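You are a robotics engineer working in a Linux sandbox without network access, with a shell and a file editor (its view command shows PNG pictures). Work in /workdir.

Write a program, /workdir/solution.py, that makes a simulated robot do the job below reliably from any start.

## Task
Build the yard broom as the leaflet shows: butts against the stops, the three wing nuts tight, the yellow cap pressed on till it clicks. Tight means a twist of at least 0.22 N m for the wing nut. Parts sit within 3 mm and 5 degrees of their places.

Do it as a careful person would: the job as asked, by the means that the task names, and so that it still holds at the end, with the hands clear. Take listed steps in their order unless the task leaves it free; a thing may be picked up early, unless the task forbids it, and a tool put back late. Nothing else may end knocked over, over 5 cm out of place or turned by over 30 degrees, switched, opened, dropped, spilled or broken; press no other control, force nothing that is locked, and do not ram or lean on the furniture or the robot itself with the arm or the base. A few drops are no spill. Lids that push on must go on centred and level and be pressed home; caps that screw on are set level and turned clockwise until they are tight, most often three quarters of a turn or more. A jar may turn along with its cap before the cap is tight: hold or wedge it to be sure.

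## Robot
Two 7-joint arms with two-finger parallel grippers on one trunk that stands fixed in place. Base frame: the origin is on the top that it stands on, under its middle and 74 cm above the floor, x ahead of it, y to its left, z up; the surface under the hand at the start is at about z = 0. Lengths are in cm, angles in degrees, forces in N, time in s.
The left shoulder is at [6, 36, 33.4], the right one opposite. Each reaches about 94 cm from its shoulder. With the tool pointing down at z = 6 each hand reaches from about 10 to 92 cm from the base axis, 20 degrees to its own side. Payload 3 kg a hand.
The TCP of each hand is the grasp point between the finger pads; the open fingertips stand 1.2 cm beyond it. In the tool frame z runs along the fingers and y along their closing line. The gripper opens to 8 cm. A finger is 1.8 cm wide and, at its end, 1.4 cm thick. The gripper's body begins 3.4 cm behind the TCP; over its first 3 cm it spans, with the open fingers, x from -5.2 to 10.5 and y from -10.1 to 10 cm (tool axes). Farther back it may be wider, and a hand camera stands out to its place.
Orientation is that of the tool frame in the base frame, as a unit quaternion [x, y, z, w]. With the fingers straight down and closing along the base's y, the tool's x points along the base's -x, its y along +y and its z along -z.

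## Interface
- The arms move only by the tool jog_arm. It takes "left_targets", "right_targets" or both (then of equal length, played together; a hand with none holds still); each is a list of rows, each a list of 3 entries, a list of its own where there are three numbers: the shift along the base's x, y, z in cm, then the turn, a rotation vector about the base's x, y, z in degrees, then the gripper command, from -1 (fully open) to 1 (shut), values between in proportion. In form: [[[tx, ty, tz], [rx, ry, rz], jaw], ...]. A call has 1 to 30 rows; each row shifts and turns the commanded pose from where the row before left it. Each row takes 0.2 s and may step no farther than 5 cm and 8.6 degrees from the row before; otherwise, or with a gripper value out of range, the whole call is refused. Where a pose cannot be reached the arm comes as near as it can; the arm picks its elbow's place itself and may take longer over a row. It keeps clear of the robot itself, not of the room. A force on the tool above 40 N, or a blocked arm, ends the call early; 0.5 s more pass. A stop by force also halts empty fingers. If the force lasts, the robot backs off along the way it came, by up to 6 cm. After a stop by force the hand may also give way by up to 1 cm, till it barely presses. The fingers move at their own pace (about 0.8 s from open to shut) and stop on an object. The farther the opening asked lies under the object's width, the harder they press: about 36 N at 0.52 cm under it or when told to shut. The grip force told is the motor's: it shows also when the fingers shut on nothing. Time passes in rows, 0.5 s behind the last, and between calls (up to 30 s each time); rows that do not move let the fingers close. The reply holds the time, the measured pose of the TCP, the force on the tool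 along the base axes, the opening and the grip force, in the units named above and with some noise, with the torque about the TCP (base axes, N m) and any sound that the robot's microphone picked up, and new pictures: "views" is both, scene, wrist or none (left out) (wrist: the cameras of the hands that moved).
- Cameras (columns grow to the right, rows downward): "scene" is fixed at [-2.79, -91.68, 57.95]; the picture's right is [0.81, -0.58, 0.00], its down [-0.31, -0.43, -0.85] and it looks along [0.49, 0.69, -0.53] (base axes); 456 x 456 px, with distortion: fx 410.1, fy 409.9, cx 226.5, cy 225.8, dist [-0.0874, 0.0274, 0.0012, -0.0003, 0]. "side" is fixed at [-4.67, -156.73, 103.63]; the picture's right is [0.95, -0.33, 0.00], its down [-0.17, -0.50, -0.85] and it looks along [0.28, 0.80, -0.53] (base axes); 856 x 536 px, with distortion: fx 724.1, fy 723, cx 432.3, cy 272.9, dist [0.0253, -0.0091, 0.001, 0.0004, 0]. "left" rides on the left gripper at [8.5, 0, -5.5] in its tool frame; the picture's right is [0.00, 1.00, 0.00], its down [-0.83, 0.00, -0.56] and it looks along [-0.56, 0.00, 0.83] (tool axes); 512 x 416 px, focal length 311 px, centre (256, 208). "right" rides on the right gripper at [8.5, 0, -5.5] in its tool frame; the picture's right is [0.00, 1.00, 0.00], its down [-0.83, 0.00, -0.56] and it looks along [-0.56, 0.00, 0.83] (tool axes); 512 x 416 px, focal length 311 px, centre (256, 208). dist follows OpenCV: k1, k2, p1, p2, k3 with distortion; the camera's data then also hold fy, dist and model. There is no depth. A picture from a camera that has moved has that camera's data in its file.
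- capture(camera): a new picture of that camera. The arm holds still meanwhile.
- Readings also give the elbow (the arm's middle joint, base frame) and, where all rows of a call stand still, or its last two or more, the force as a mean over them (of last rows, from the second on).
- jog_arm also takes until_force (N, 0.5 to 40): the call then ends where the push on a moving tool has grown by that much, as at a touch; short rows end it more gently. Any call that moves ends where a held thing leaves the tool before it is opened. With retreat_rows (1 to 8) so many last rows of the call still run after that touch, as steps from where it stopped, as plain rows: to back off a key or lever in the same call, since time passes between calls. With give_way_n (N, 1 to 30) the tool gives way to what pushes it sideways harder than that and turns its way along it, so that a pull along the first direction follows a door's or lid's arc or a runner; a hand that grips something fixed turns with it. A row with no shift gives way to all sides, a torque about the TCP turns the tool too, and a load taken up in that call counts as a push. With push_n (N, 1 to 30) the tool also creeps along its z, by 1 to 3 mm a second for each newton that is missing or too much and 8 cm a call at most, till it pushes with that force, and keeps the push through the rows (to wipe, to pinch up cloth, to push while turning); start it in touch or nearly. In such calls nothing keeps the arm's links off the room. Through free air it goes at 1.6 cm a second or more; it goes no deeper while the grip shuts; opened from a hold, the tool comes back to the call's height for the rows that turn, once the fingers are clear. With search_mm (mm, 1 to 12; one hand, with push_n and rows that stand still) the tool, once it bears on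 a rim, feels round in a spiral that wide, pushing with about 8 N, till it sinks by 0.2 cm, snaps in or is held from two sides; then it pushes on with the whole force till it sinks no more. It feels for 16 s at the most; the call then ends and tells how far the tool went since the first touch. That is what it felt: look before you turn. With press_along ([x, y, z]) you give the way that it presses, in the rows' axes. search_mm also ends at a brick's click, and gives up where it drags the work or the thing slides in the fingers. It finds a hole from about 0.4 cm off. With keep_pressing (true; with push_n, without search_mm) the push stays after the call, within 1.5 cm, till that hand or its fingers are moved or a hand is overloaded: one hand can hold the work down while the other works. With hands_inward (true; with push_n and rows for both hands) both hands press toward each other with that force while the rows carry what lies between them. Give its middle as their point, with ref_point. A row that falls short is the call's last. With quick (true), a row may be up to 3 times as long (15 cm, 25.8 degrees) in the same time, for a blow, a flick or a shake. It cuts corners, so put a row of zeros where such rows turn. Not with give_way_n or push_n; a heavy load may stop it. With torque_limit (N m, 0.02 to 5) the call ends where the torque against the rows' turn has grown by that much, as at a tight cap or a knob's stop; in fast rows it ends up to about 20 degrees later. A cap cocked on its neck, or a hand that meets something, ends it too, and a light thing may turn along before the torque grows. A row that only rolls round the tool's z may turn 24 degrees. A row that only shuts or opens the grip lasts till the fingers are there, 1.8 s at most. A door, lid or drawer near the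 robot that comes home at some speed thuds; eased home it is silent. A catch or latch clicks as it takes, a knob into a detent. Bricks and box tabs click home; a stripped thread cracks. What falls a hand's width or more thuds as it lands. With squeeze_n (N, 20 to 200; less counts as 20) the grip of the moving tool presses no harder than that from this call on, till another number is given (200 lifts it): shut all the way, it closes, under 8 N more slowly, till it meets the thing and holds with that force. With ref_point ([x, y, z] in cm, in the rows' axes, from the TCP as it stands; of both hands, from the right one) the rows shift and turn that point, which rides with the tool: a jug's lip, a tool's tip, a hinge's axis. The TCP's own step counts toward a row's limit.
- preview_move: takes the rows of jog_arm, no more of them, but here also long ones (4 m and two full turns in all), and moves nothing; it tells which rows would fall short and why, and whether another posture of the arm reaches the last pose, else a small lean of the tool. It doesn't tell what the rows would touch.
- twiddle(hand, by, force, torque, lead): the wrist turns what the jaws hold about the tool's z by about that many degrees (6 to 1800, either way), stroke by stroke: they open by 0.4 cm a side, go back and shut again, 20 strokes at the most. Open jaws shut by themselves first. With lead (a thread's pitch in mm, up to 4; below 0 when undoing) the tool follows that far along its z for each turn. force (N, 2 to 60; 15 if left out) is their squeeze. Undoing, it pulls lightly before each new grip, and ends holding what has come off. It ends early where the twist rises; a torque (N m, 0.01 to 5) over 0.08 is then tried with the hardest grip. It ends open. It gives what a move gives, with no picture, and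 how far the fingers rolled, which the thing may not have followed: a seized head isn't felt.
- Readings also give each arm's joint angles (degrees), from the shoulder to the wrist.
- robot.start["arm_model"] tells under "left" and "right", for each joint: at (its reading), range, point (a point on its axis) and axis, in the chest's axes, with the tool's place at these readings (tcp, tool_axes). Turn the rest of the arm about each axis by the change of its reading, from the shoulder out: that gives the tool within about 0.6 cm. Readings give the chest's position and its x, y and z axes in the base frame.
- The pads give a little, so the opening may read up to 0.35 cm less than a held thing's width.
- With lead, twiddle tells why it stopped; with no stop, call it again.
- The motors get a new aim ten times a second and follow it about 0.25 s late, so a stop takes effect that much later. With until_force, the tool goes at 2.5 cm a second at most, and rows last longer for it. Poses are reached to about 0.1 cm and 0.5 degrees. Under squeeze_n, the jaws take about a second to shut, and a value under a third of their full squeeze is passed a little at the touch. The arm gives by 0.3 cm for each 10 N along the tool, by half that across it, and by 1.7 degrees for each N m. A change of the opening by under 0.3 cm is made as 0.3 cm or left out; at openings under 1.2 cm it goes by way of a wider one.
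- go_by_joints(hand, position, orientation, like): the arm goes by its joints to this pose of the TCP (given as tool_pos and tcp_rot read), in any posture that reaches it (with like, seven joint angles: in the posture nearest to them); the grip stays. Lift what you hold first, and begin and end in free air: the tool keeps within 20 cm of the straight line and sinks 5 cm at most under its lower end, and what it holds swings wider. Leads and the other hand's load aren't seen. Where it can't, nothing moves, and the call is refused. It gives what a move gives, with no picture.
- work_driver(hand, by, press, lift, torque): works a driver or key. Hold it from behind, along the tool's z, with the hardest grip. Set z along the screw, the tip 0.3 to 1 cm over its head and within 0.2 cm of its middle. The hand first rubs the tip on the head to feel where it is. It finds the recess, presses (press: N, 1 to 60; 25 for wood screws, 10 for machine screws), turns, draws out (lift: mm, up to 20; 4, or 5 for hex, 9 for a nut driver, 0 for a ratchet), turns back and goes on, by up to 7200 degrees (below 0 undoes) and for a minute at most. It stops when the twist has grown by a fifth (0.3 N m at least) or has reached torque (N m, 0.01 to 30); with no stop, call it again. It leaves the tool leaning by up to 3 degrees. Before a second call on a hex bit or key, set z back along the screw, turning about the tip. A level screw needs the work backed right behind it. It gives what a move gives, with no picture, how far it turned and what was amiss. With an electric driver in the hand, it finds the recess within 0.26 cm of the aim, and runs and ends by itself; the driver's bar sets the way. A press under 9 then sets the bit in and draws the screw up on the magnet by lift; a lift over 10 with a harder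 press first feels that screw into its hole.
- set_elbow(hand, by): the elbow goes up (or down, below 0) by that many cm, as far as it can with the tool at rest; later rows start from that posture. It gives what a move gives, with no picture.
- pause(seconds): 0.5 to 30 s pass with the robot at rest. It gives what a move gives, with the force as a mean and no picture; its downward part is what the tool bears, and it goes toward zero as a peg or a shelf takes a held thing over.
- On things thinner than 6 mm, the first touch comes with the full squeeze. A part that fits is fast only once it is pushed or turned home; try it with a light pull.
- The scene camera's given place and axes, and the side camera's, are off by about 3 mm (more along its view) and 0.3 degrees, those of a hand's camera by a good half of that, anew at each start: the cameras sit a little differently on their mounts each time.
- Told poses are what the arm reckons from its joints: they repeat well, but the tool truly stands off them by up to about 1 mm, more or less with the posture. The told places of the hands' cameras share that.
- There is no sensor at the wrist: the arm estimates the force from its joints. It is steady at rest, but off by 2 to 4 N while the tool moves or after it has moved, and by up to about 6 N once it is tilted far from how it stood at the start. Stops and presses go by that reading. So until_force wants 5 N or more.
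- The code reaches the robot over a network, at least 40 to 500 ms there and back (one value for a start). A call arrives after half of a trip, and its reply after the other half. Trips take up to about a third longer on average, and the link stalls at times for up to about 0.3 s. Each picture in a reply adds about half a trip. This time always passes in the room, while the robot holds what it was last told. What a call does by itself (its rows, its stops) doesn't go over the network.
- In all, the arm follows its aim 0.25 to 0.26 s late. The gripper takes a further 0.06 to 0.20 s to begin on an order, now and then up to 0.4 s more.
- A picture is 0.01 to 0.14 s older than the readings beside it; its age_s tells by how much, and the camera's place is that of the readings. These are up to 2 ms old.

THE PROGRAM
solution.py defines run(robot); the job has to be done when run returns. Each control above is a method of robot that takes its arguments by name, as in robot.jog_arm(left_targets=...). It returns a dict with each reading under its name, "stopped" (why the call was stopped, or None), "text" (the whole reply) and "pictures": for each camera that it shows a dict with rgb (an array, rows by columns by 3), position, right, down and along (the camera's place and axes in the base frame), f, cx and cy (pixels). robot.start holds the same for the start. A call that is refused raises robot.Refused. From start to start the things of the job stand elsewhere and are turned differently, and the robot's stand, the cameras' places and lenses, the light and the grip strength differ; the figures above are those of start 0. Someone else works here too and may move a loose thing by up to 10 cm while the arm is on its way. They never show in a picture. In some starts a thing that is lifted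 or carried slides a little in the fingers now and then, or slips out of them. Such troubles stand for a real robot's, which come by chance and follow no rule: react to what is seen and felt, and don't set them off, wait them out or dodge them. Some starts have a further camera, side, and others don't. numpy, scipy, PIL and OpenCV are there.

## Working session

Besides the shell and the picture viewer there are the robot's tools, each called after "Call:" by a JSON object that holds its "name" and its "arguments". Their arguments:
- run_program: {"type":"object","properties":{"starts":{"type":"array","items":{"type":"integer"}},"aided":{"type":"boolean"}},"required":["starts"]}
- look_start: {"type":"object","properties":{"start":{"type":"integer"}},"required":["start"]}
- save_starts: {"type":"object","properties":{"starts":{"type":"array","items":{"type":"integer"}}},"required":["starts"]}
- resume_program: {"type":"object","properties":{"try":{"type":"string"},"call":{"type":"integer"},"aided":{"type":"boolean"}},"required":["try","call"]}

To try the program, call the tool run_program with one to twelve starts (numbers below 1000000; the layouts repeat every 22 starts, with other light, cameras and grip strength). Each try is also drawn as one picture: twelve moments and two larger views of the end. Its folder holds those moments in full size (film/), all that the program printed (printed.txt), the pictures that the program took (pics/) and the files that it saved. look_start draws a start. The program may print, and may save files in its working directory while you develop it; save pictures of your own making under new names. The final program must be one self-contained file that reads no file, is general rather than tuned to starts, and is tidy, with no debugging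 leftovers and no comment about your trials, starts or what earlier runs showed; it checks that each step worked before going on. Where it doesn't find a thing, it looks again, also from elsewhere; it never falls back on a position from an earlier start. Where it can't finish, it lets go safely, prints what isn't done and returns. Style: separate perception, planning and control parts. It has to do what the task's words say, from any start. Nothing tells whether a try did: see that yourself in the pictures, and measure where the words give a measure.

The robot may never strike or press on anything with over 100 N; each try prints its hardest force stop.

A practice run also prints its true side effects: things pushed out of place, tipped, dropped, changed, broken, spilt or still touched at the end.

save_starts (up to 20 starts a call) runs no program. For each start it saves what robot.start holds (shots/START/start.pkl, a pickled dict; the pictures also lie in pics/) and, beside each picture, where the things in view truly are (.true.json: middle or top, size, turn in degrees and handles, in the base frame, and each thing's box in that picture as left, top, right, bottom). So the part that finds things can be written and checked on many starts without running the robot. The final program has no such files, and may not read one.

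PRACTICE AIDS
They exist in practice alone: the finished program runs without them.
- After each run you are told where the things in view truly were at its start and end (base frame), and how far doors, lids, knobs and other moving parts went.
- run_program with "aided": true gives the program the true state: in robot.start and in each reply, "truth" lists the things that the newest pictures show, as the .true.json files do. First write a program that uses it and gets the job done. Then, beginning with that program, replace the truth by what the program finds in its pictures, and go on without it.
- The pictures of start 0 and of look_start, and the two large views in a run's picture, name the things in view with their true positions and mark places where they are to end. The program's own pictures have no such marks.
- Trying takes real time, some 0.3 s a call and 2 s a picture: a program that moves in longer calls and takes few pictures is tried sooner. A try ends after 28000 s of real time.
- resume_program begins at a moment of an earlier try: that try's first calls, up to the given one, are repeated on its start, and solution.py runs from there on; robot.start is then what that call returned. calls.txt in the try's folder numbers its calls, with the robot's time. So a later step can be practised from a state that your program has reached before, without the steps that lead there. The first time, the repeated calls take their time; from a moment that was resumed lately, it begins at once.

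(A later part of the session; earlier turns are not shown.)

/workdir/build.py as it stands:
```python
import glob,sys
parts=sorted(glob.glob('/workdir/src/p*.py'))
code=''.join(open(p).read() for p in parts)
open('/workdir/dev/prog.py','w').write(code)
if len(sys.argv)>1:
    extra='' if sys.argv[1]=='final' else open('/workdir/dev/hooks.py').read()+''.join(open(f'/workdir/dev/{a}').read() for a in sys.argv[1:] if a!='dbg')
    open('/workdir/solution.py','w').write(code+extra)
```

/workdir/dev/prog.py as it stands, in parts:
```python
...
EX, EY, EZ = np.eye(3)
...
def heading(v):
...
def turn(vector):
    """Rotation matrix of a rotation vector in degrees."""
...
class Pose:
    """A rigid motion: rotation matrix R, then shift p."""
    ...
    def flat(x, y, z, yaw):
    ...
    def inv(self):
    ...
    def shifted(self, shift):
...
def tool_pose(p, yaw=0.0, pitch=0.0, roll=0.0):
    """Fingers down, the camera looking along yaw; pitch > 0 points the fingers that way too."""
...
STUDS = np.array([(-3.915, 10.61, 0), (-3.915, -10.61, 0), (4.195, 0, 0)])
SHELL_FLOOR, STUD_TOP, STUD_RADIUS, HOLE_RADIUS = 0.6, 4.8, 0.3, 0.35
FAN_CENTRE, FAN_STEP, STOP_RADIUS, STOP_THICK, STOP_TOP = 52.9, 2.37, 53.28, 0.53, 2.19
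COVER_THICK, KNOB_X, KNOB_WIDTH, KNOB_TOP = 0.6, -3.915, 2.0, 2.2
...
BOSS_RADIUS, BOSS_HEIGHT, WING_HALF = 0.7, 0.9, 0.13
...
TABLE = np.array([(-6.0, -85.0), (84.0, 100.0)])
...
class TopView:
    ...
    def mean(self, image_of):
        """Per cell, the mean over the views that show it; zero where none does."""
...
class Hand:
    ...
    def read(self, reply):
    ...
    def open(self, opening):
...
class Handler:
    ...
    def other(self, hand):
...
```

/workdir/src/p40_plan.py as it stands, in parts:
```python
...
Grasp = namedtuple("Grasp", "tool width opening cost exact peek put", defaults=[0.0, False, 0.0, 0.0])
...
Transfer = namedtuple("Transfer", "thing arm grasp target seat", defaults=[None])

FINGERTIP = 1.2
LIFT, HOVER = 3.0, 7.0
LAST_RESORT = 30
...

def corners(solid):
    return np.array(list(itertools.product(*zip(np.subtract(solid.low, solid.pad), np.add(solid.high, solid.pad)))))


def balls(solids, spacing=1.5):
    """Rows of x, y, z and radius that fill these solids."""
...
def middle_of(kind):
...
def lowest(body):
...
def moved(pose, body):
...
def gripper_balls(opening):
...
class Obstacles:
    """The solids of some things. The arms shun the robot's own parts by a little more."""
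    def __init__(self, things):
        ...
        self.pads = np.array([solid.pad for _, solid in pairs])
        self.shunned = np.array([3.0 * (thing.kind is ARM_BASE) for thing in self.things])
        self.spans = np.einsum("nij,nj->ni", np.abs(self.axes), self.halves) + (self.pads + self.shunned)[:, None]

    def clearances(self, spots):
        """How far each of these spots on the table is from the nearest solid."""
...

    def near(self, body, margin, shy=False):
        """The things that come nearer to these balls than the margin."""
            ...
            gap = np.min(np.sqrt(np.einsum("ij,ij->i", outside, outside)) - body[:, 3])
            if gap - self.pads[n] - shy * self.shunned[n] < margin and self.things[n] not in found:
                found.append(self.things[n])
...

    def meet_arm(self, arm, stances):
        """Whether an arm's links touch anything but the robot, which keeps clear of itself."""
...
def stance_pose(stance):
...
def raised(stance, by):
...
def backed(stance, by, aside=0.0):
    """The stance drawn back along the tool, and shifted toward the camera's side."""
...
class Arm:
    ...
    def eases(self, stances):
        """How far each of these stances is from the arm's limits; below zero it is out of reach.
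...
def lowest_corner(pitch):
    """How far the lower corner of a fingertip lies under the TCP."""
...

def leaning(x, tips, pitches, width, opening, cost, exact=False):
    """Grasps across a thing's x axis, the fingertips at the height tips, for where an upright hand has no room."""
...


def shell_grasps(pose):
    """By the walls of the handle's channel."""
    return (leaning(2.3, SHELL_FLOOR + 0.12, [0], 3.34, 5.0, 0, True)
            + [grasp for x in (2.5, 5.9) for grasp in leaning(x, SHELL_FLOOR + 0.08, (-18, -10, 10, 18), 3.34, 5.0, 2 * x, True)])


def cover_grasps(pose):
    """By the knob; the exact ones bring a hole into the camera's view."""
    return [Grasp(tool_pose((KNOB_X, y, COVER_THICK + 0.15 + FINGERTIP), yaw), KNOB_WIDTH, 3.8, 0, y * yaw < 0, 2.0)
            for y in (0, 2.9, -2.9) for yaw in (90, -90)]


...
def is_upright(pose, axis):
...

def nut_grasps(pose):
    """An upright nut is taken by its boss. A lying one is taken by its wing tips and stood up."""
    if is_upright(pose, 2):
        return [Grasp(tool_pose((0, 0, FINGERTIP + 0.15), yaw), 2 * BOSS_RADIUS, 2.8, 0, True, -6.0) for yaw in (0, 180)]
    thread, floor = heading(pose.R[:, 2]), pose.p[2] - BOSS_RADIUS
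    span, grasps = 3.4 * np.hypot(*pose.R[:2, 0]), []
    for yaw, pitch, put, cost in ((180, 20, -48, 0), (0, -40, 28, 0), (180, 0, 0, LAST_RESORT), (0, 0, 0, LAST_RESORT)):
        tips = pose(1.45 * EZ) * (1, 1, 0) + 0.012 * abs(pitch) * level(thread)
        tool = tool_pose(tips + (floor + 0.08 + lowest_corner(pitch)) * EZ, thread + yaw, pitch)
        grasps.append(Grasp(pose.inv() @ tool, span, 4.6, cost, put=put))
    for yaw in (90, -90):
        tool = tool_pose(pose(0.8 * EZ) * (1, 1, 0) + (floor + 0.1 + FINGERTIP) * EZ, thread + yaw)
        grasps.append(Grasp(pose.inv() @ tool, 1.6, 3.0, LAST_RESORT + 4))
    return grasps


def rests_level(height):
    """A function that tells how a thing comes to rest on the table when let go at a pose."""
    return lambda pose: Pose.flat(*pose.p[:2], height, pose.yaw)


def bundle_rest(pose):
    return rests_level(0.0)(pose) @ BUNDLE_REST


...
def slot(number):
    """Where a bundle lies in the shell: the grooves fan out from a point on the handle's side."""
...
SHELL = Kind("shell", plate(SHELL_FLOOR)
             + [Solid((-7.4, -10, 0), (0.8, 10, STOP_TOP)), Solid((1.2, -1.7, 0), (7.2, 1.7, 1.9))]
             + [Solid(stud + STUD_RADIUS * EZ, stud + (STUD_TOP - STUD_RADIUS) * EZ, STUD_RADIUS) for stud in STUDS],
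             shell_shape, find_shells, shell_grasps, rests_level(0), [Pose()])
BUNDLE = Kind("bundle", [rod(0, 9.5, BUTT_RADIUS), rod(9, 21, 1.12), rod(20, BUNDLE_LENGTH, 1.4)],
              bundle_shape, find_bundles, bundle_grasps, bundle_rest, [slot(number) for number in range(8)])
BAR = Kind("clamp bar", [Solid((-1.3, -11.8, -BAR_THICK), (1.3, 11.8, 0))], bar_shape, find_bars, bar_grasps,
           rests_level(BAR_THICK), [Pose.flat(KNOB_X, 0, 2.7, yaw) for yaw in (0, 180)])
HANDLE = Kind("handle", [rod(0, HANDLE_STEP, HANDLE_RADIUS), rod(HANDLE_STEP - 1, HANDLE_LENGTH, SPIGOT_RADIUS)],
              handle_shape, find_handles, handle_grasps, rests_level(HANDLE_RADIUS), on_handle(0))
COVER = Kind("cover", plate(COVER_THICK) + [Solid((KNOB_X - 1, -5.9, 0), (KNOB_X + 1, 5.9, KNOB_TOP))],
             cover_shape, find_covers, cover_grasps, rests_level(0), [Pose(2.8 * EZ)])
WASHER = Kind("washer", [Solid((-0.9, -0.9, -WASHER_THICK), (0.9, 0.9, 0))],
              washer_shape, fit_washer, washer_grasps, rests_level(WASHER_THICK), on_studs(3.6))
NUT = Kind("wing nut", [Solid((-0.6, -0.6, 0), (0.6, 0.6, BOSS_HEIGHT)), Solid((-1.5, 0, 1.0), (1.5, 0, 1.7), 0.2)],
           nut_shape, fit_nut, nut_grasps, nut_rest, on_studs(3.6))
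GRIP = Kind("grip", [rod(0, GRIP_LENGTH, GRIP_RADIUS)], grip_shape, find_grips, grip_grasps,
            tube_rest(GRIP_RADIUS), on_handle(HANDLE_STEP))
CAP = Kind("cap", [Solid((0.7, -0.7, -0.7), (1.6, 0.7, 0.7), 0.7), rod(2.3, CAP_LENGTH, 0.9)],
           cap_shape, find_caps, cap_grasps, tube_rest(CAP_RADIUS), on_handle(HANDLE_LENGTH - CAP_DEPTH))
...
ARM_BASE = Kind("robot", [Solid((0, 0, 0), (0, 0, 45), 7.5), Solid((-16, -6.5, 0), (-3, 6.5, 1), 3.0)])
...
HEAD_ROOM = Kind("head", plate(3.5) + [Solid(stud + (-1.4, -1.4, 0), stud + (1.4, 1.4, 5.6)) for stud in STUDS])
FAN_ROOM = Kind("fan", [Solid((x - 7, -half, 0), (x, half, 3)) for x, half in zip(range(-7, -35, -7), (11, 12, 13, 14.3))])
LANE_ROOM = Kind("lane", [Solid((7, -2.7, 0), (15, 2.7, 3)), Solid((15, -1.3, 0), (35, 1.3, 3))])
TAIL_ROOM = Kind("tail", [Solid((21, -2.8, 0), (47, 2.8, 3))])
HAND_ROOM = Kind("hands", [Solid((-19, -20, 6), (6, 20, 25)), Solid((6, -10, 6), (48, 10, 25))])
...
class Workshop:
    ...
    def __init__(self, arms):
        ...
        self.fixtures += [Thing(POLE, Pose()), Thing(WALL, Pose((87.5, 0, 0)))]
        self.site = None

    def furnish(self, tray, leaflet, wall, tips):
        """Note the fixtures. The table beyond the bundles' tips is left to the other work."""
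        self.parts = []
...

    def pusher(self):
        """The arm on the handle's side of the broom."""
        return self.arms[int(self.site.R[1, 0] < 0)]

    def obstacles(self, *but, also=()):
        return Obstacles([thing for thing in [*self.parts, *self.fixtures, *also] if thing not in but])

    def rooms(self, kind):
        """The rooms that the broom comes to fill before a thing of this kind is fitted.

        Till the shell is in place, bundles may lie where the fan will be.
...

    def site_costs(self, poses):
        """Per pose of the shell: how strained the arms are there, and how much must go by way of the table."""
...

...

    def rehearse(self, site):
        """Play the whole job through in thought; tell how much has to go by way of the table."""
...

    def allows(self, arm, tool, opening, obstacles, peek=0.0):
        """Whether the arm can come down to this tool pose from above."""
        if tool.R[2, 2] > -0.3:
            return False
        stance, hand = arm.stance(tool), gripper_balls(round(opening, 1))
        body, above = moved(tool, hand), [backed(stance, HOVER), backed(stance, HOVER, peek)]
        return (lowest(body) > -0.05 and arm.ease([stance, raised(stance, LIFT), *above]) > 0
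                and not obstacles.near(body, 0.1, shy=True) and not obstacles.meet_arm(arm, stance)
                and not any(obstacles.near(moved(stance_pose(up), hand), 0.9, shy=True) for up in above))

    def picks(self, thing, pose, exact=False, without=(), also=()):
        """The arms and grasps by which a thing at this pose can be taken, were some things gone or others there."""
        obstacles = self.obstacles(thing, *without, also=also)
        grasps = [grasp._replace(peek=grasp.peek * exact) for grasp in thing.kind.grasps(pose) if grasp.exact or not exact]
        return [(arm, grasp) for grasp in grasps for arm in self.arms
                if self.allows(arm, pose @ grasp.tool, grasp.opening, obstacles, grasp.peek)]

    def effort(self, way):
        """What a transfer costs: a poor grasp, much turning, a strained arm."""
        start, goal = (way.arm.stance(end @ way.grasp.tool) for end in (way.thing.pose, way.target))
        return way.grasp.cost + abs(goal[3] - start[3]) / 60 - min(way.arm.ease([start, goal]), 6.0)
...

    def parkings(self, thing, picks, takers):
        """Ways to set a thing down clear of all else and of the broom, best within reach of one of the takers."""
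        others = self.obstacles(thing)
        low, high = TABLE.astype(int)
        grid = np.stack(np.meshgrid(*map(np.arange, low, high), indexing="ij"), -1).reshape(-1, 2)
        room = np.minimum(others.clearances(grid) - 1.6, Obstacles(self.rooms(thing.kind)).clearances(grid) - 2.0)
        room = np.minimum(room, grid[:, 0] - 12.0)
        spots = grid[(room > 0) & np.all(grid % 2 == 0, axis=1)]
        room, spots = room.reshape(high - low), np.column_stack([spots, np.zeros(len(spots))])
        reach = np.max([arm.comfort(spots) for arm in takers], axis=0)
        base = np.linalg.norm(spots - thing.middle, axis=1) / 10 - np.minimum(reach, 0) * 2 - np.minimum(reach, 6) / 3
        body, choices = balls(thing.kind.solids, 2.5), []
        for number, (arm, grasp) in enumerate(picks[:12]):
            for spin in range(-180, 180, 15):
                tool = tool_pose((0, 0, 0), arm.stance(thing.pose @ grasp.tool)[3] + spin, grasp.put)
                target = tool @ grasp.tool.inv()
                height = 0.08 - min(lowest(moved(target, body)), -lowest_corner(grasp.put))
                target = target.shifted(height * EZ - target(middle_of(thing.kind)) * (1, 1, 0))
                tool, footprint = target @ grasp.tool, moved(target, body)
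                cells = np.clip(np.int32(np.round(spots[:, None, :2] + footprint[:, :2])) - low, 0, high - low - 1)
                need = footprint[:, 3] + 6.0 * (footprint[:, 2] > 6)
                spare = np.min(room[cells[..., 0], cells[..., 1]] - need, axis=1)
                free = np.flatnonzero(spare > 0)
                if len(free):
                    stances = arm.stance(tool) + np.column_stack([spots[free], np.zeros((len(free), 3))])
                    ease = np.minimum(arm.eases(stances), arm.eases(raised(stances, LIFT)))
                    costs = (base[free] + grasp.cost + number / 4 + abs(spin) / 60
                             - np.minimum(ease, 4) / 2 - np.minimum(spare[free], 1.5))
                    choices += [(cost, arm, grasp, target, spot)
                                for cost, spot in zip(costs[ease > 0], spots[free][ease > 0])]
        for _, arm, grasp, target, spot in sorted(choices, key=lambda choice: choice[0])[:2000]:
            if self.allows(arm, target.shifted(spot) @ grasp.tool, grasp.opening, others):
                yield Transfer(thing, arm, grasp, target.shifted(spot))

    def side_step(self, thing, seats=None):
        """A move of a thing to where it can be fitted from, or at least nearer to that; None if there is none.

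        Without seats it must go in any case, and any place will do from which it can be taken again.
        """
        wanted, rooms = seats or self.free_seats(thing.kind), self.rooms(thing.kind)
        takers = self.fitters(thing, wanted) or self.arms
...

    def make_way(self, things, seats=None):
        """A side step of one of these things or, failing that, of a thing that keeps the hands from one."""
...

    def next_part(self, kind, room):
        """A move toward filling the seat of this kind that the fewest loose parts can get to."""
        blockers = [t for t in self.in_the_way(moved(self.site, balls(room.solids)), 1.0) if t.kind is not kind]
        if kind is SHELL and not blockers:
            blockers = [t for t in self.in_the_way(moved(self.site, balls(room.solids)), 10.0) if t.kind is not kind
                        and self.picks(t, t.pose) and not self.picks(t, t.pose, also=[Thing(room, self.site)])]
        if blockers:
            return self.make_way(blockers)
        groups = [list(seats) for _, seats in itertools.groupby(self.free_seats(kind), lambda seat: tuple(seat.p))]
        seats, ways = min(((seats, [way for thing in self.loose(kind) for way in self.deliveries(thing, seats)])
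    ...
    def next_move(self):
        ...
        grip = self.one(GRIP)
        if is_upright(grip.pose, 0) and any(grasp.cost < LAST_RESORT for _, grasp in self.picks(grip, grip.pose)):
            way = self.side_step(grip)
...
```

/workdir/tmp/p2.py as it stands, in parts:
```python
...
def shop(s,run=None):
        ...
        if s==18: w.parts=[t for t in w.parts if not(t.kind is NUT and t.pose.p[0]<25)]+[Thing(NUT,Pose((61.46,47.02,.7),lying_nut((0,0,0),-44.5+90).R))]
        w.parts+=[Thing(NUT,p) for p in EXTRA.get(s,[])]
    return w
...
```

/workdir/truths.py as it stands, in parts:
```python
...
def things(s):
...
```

```bash
cd /workdir && python3 - <<'E'
p='src/p40_plan.py'; s=open(p).read()
def sub(a,b,new):
    global s
    i=s.index(a); j=s.index(b,i); s=s[:i]+new+s[j:]
sub('    def clearances(','    def near(','''    def clearances(self, spots, z=1.5):
        """How far each of these spots, at this height over the table, is from the nearest solid."""
        points = np.column_stack([spots[:, :2], np.full(len(spots), z)])
        local = np.einsum("pnj,njk->pnk", points[:, None] - self.centres, self.axes)
        return np.min(np.linalg.norm(np.maximum(np.abs(local) - self.halves, 0), axis=-1) - self.pads, axis=1)

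''')
s=s.replace('''            if gap - self.pads[n] - shy * self.shunned[n] < margin and self.things[n] not in found:''','''            if gap - self.pads[n] < max(margin, shy * self.shunned[n]) and self.things[n] not in found:''')
s=s.replace('''        self.shunned = np.array([3.0 * (thing.kind is ARM_BASE) for thing in self.things])''','''        self.shunned = np.array([2.0 * (thing.kind is ARM_BASE) for thing in self.things])''')
sub('def shell_grasps(','def cover_grasps(','''def shell_grasps(pose):
    """By the walls of the handle's channel or, where those are out of reach, by a stud."""
    return (leaning(2.3, SHELL_FLOOR + 0.12, [0], 3.34, 5.0, 0, True)
            + [grasp for x in (2.5, 5.9) for grasp in leaning(x, SHELL_FLOOR + 0.08, (-18, -10, 10, 18), 3.34, 5.0, 2 * x, True)]
            + [Grasp(tool_pose(stud + (STOP_TOP + 0.2 + FINGERTIP) * EZ, yaw), 2 * STUD_RADIUS, 2.4, LAST_RESORT)
               for stud in STUDS[:2] for yaw in (0, 180)])


''')
sub('def nut_grasps(','def rests_level(','''def nut_grasps(pose):
    """An upright nut is taken by its boss, a lying one by its wing tips, so as to be stood up.

    One that is hemmed in is taken higher up: by its wings, or by the ends of its boss.
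    """
    if is_upright(pose, 2):
        return (leaning(0, 0.15, [0], 2 * BOSS_RADIUS, 2.8, 0, True, -6.0)
                + leaning(0, BOSS_HEIGHT + 0.1, (0, -15, 15), 2 * WING_HALF, 1.6, LAST_RESORT))
    thread, floor = heading(pose.R[:, 2]), pose.p[2] - BOSS_RADIUS

    def grasp(along, tips, yaw, pitch, *more, put):
        spot = pose(along * EZ) * (1, 1, 0) + (floor + tips + lowest_corner(pitch)) * EZ
        return Grasp(pose.inv() @ tool_pose(spot, thread + yaw, pitch), *more, put=put)

    span = 3.4 * np.hypot(*pose.R[:2, 0])
    return ([grasp(1.45 + 0.012 * abs(pitch), 0.08, yaw, pitch, span, 4.6, cost, put=put) for yaw, pitch, put, cost in
             ((180, 20, -48, 0), (0, -40, 28, 0), (180, 0, 0, LAST_RESORT), (0, 0, 0, LAST_RESORT))]
            + [grasp(0.8, 0.1, yaw, pitch, 1.6, 3.0, LAST_RESORT + 4 + abs(pitch) / 6, put=pitch)
               for yaw in (90, -90) for pitch in (0, -18, 18)]
            + [grasp(BOSS_HEIGHT / 2, 0.92, yaw, pitch, BOSS_HEIGHT, 2.2, LAST_RESORT + 14 + abs(pitch) / 6, put=pitch)
               for yaw in (90, -90) for pitch in (0, -12, 12)])


''')
sub('def leaning(','def shell_grasps(','''def leaning(x, tips, pitches, width, opening, cost, exact=False, peek=0.0):
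    """Grasps across a thing's x axis, the fingertips at the height tips; they lean where an upright hand has no room."""
    return [Grasp(tool_pose((x, 0, tips + lowest_corner(pitch)), yaw, pitch), width, opening, cost + abs(pitch) / 10,
                  exact, peek, pitch) for pitch in pitches for yaw in (0, 180)]


''')
sub('    def pusher(','    def obstacles(','''    def pusher(self):
        """The arm that works at the handle's end while the other holds the head."""
        return self.arms[int(np.argmax(self.team_comforts(self.site.R[None], self.site.p[None])))]

    def team_comforts(self, axes, origins):
        """Per arm at the handle's end and per pose of the shell: how well within reach the work of both arms lies."""
        ends = [np.min([arm.comfort(axes @ (x * EX) + origins) for x in (27, 34, 41)], axis=0) + 1.5 for arm in self.arms]
        return np.minimum(ends, [arm.comfort(axes @ (KNOB_X * EX) + origins) for arm in self.arms[::-1]])

''')
sub('    def site_costs(','    def rehearse(','''    def site_costs(self, axes, origins):
        """Per pose of the shell: how strained the arms are there, and how much must go by way of the table."""
        def comfort(point):
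            return np.array([arm.comfort(axes @ point + origins) for arm in self.arms])

        knob, fan = KNOB_X * EX, [slot(number)(15 * EX) for number in (0, 7)]
        errands = [(self.one(BAR).middle, knob, 3.0), (self.one(COVER).pose(knob), knob, 1.5),
                   (self.one(HANDLE).pose(11 * EX), 12 * EX, 0.5)]
        errands += [(bundle.pose(15 * EX), np.mean(fan, axis=0), 0.7) for bundle in self.all(BUNDLE)]
        errands += [(washer.middle, stud, 0.7) for washer in self.all(WASHER) for stud in STUDS]
        costs = sum(cost * np.all(np.minimum(comfort(place), [[arm.comfort(source)] for arm in self.arms]) < 0.5, axis=0)
                    for source, place, cost in errands)
        alone = np.min([comfort(place).max(0) for place in (*fan, *STUDS, 12 * EX)], axis=0)
        together = self.team_comforts(axes, origins).max(0)
        return costs - 2 * np.minimum(alone, 3) - np.minimum(together, 3) + 50 * (np.minimum(alone, together) < 0)

    def roomy_sites(self):
        """The axes and origins of the shell's poses at which the broom and the hands keep clear of the fixtures."""
        fixed, axes, origins = Obstacles(self.fixtures), [], []
        spots = GRID[(GRID[:, 0] > 20) & (GRID[:, 0] < 64) & (GRID[:, 1] % 2 == 0)]
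        rooms = [(fixed.clearances(GRID, z), balls([solid._replace(high=(*solid.high[:2], solid.low[2]))
                                                    for room in kinds for solid in room.solids], 3.0))
                 for z, kinds in ((1.0, (TAIL_ROOM, LANE_ROOM, FAN_ROOM, HEAD_ROOM)), (7.0, (HAND_ROOM,)))]
        for yaw in range(2, 360, 4):
            free = spots
            for clearances, body in rooms:
                for points in np.array_split(moved(Pose.flat(0, 0, 0, yaw), body), 8):
                    free = free[np.all(clearances[grid_cells(free[:, None] + points[:, :2])] > 0.9, axis=1)]
            axes += [turn(yaw * EZ)] * len(free)
            origins += [(*spot, 0.0) for spot in free]
        return np.reshape(axes, (-1, 3, 3)), np.reshape(origins, (-1, 3))

    def likely_sites(self, count):
        """Poses for the shell, well apart, that leave room for the broom; each with its cost, best first."""
        axes, origins = self.roomy_sites()
        costs = self.site_costs(axes, origins)
        loose = Obstacles([thing for thing in self.parts if thing.kind is not SHELL])
        head, rest = balls(HEAD_ROOM.solids, 2.5), balls(FAN_ROOM.solids + LANE_ROOM.solids + TAIL_ROOM.solids, 2.5)
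        found = []
        for number in np.argsort(costs)[:min(1500, np.sum(costs < 40))]:
            pose = Pose(origins[number], axes[number])
            cost = sum(2.0 if thing.kind is BUNDLE else 1.0 for thing in loose.near(moved(pose, head), 1.0))
            found.append((costs[number] + cost + 0.3 * len(loose.near(moved(pose, rest), 0.5)), pose))
        sites = []
        for cost, pose in sorted(found, key=lambda site: site[0]):
            if all(np.linalg.norm(pose(STUDS) - other(STUDS), axis=1).max() > 4.0 for _, other in sites):
                sites.append((cost, pose))
        return sites[:count]

''')
s=s.replace('''FINGERTIP = 1.2
''','''GRID = np.array(list(itertools.product(*map(np.arange, *TABLE))))
FINGERTIP = 1.2
''')
s=s.replace('''def corners(solid):''','''def grid_cells(spots):
    """The numbers of the points of GRID that lie nearest to these spots."""
    size = np.int32(TABLE[1] - TABLE[0])
    return np.clip(np.int32(np.round(spots - TABLE[0])), 0, size - 1) @ (size[1], 1)


def corners(solid):''')
s=s.replace('''        self.site = None

    def furnish''','''        self.site = None
        self.refused = []

    def furnish''')
sub('    def allows(','    def effort(','''    def allows(self, arm, tool, opening, obstacles, peek=0.0):
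        """Whether the arm can come down to this tool pose from above."""
        if tool.R[2, 2] > -0.3 or np.linalg.norm((tool.p - arm.shoulder)[:2]) > 90:
            return False
        stance, hand = arm.stance(tool), gripper_balls(round(opening, 1))
        body, above = moved(tool, hand), [backed(stance, HOVER), backed(stance, HOVER, peek)]
        return (lowest(body) > -0.05 and arm.ease([stance, raised(stance, LIFT), *above]) > 0
                and not any(other is arm and np.all(np.abs(stance - failed) < (2, 2, 1, 12, 5, 5)) for other, failed in self.refused)
                and not obstacles.near(body, 0.1, shy=True) and not obstacles.meet_arm(arm, stance)
                and not any(obstacles.near(moved(stance_pose(up), hand), 0.9, shy=True) for up in above))

    def picks(self, thing, pose, exact=False, without=(), also=(), under=np.inf):
        """The arms and grasps, under a cost, by which a thing at this pose can be taken, were some things gone or others there."""
        obstacles = self.obstacles(thing, *without, also=also)
        grasps = [grasp._replace(peek=grasp.peek * exact) for grasp in thing.kind.grasps(pose)
                  if grasp.cost < under and (grasp.exact or not exact)]
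        return [(arm, grasp) for grasp in grasps for arm in self.arms
                if self.allows(arm, pose @ grasp.tool, grasp.opening, obstacles, grasp.peek)]

''')
sub('    def parkings(','    def make_way(','''    def parkings(self, thing, picks, takers):
        """Ways to set a thing down clear of all else and of the broom, best within reach of one of the takers."""
        others = self.obstacles(thing)
        room = np.min([others.clearances(GRID) - 1.6, Obstacles(self.rooms(thing.kind)).clearances(GRID) - 2.0,
                       GRID[:, 0] - 12.0, 78.0 - GRID[:, 0]], axis=0)
        spots = GRID[(room > 0) & np.all(GRID % 2 == 0, axis=1)]
        spots = np.column_stack([spots, np.zeros(len(spots))])
        reach = np.max([arm.comfort(spots) for arm in takers], axis=0)
        base = np.linalg.norm(spots - thing.middle, axis=1) / 10 - np.minimum(reach, 0) * 2 - np.minimum(reach, 8) / 3
        body, choices = balls(thing.kind.solids, 2.5), []
        for number, (arm, grasp) in enumerate(picks[:12]):
            for spin in range(-180, 180, 15):
                tool = tool_pose((0, 0, 0), arm.stance(thing.pose @ grasp.tool)[3] + spin, grasp.put)
                target = tool @ grasp.tool.inv()
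                height = 0.08 - min(lowest(moved(target, body)), -lowest_corner(grasp.put))
                target = target.shifted(height * EZ - target(middle_of(thing.kind)) * (1, 1, 0))
                tool, footprint = target @ grasp.tool, moved(target, body)
                need = footprint[:, 3] + 6.0 * (footprint[:, 2] > 6)
                spare = np.min(room[grid_cells(spots[:, None, :2] + footprint[:, :2])] - need, axis=1)
                free, spare = spots[spare > 0], spare[spare > 0], 
                if not len(free):
                    continue
                stances = arm.stance(tool) + np.column_stack([free, np.zeros_like(free)])
                ease = np.minimum(arm.eases(stances), arm.eases(raised(stances, LIFT)))
                costs = (base[np.min(room[grid_cells(spots[:, None, :2] + footprint[:, :2])] - need, axis=1) > 0] + grasp.cost + number / 4 + abs(spin) / 60
                         - np.minimum(ease, 4) / 2 - np.minimum(spare, 3.0) + 1000 * (ease <= 0))
                for rank in range(8):
                    best = np.argmin(costs)
                    if costs[best] < 500:
                        choices.append((costs[best] + rank, arm, grasp, target.shifted(free[best])))
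                    costs[np.linalg.norm(free - free[best], axis=1) < 5.0] += 1000
        for _, arm, grasp, target in sorted(choices, key=lambda choice: choice[0]):
            if self.allows(arm, target @ grasp.tool, grasp.opening, others):
                yield Transfer(thing, arm, grasp, target)

    def side_step(self, thing, seats=None):
        """A move of a thing to where it can be fitted from, or at least nearer to that; None if there is none.

        Without seats it must go in any case, and any place will do from which it can be taken again.
        """
        wanted, rooms = seats or self.free_seats(thing.kind), self.rooms(thing.kind)
        takers = self.fitters(thing, wanted) or self.arms
        picks = sorted(self.picks(thing, thing.pose), key=lambda pick: self.effort(Transfer(thing, *pick, thing.pose)))

        def merit(pose):
            if any(self.fittings(thing, self.picks(thing, pose, exact=True, also=rooms), wanted)):
                return 3
            arms = [arm for arm, _ in self.picks(thing, pose, also=rooms, under=LAST_RESORT)]
            return bool(arms) + any(arm in takers for arm in arms)

        best = (merit(thing.pose) if seats else 0, None)
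        for count, way in enumerate(itertools.islice(self.parkings(thing, picks, takers) if picks else (), 150)):
            best = max(best, (merit(thing.kind.rest(way.target)), way), key=lambda choice: choice[0])
            if best[0] == 3 or best[1] and (count > 60 or way.grasp.cost >= LAST_RESORT and best[0] == 2):
                break
        return best[1]

''')
s=s.replace('''                spare = np.min(room[grid_cells(spots[:, None, :2] + footprint[:, :2])] - need, axis=1)
                free, spare = spots[spare > 0], spare[spare > 0], 
                if not len(free):
                    continue
''','''                spare = np.min(room[grid_cells(spots[:, None, :2] + footprint[:, :2])] - need, axis=1)
                free = spots[spare > 0]
                if not len(free):
                    continue
''').replace('''                costs = (base[np.min(room[grid_cells(spots[:, None, :2] + footprint[:, :2])] - need, axis=1) > 0] + grasp.cost + number / 4 + abs(spin) / 60
                         - np.minimum(ease, 4) / 2 - np.minimum(spare, 3.0) + 1000 * (ease <= 0))
''','''                costs = ((base - np.minimum(spare, 2.5))[spare > 0] + grasp.cost + number / 4 + abs(spin) / 60
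                         - np.minimum(ease, 4) / 2 + 1000 * (ease <= 0))
''')
sub('        if kind is SHELL and not blockers:','        if blockers:','')
s=s.replace('''        groups = [list(seats)''','''        if kind is SHELL:
            for way in filter(None, map(self.side_step, self.hemmed_in())):
                return way
        groups = [list(seats)''')
s=s.replace('''    def next_part(self''','''    def hemmed_in(self):
        """The parts that can be taken now, but not once the broom has grown beside them."""
        for thing in self.parts:
            rooms = self.rooms(thing.kind) if thing.kind in (WASHER, NUT, GRIP, CAP) else self.rooms(SHELL)
            if (thing.kind is not SHELL and Obstacles(rooms).near(thing.body, 10.0) and self.picks(thing, thing.pose)
                    and not self.picks(thing, thing.pose, also=rooms)):
                yield thing

    def next_part(self''')
s=s.replace('''any(grasp.cost < LAST_RESORT for _, grasp in self.picks(grip, grip.pose)):''','''self.picks(grip, grip.pose, under=LAST_RESORT):''')
open(p,'w').write(s)
p='tmp/p2.py'; s=open(p).read()
s=s.replace("        w.parts+=","        if s==13: [t for t in w.all(NUT) if abs(t.pose.p[1]-24.6)<.5][0].pose.p[2]=1.5\n        w.parts+=")
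open(p,'w').write(s)
E
python3 build.py; export OMP_NUM_THREADS=1 OPENBLAS_NUM_THREADS=1
python3 tmp/p3.py 4 7 12 10 > tmp/pa.txt 2>&1 & python3 tmp/p3.py 13 17 18 21 > tmp/pb.txt 2>&1; wait; cut -c1-200 tmp/pa.txt tmp/pb.txt
```

```text
start 4
fine
start 7
fine
start 12
fine
start 10
fine
start 13
fine
start 17
fine
start 18
   seats True
   wing nut (61.46,47.02,0.70 y135.5 t-0.0,90.0) 
       [-134.   20.] l:leaflet,^leaflet
       [ 45. -40.] l:leaflet,^leaflet
       [-134.   -0.] l:leaflet
       [45. -0.] l:leaflet
       [136.  -0.] l:ease[-3. -3. -3. -3.],leaflet
       [136. -18.] l:ease[-3. -3. -3. -3.],leaflet
       [136.  18.] l:ease[-6. -6. -6. -6.],leaflet,^leaflet
       [-44.  -0.] l:leaflet
   (37,16,90) the wing nut cannot be moved gripL>28,68 bundL>56,2 bundL>66,8 bundL>36,68 bundL>66,64 bundL>58,4 bundR>62,4 handR>60,8 wingL>60,34 wingL>36,60
start 21
   seats True
   wing nut (53.47,29.18,1.51 y-73.1 t1.1,88.9) 
       [17. 20.] l:ease[-4. -2. -1. -1.],tray r:tray
       [-163.  -40.] l:ease[-28. -26. -27. -27.],tray r:ease[-6. -6. -8. -8.],tray
       [17. -0.] l:tray r:ease[-2. -2. -1. -1.],tray
       [-163.   -0.] l:tray r:ease[-2. -2. -1. -1.],tray
       [-73.  -0.] l:tray r:ease[-4. -4. -4. -4.],tray
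       [-73. -18.] l:tray r:ease[-5. -5. -4. -4.],tray
       [-73.  18.] l:ease[-0.  1.  1.  1.],tray r:ease[-7. -6. -7. -7.],tray
       [107.  -0.] l:ease[-1. -1. -1. -1.],tray r:ease[-2. -2. -2. -2.],tray
   (41,16,90) the wing nut cannot be moved gripL>72,58 handL>32,72 capL>60,18 wingR>24,12 bundR>18,-4 wingL>60,10
```

```bash
cd /workdir && ls && wc -l src/*.py && cat build.py
```

```text
build.py
dev
montage.py
pics
runs
shots
solution.py
src
start0
t1.py
tmp
truths.py
    89 src/p00_head.py
   195 src/p10_shapes.py
   236 src/p20_view.py
   252 src/p30_find.py
   763 src/p40_plan.py
   126 src/p50_control.py
   219 src/p60_handle.py
   201 src/p70_job.py
  2081 total
import glob,sys
parts=sorted(glob.glob('/workdir/src/p*.py'))
code=''.join(open(p).read() for p in parts)
open('/workdir/dev/prog.py','w').write(code)
if len(sys.argv)>1:
    extra='' if sys.argv[1]=='final' else open('/workdir/dev/hooks.py').read()+''.join(open(f'/workdir/dev/{a}').read() for a in sys.argv[1:] if a!='dbg')
    open('/workdir/solution.py','w').write(code+extra)
```

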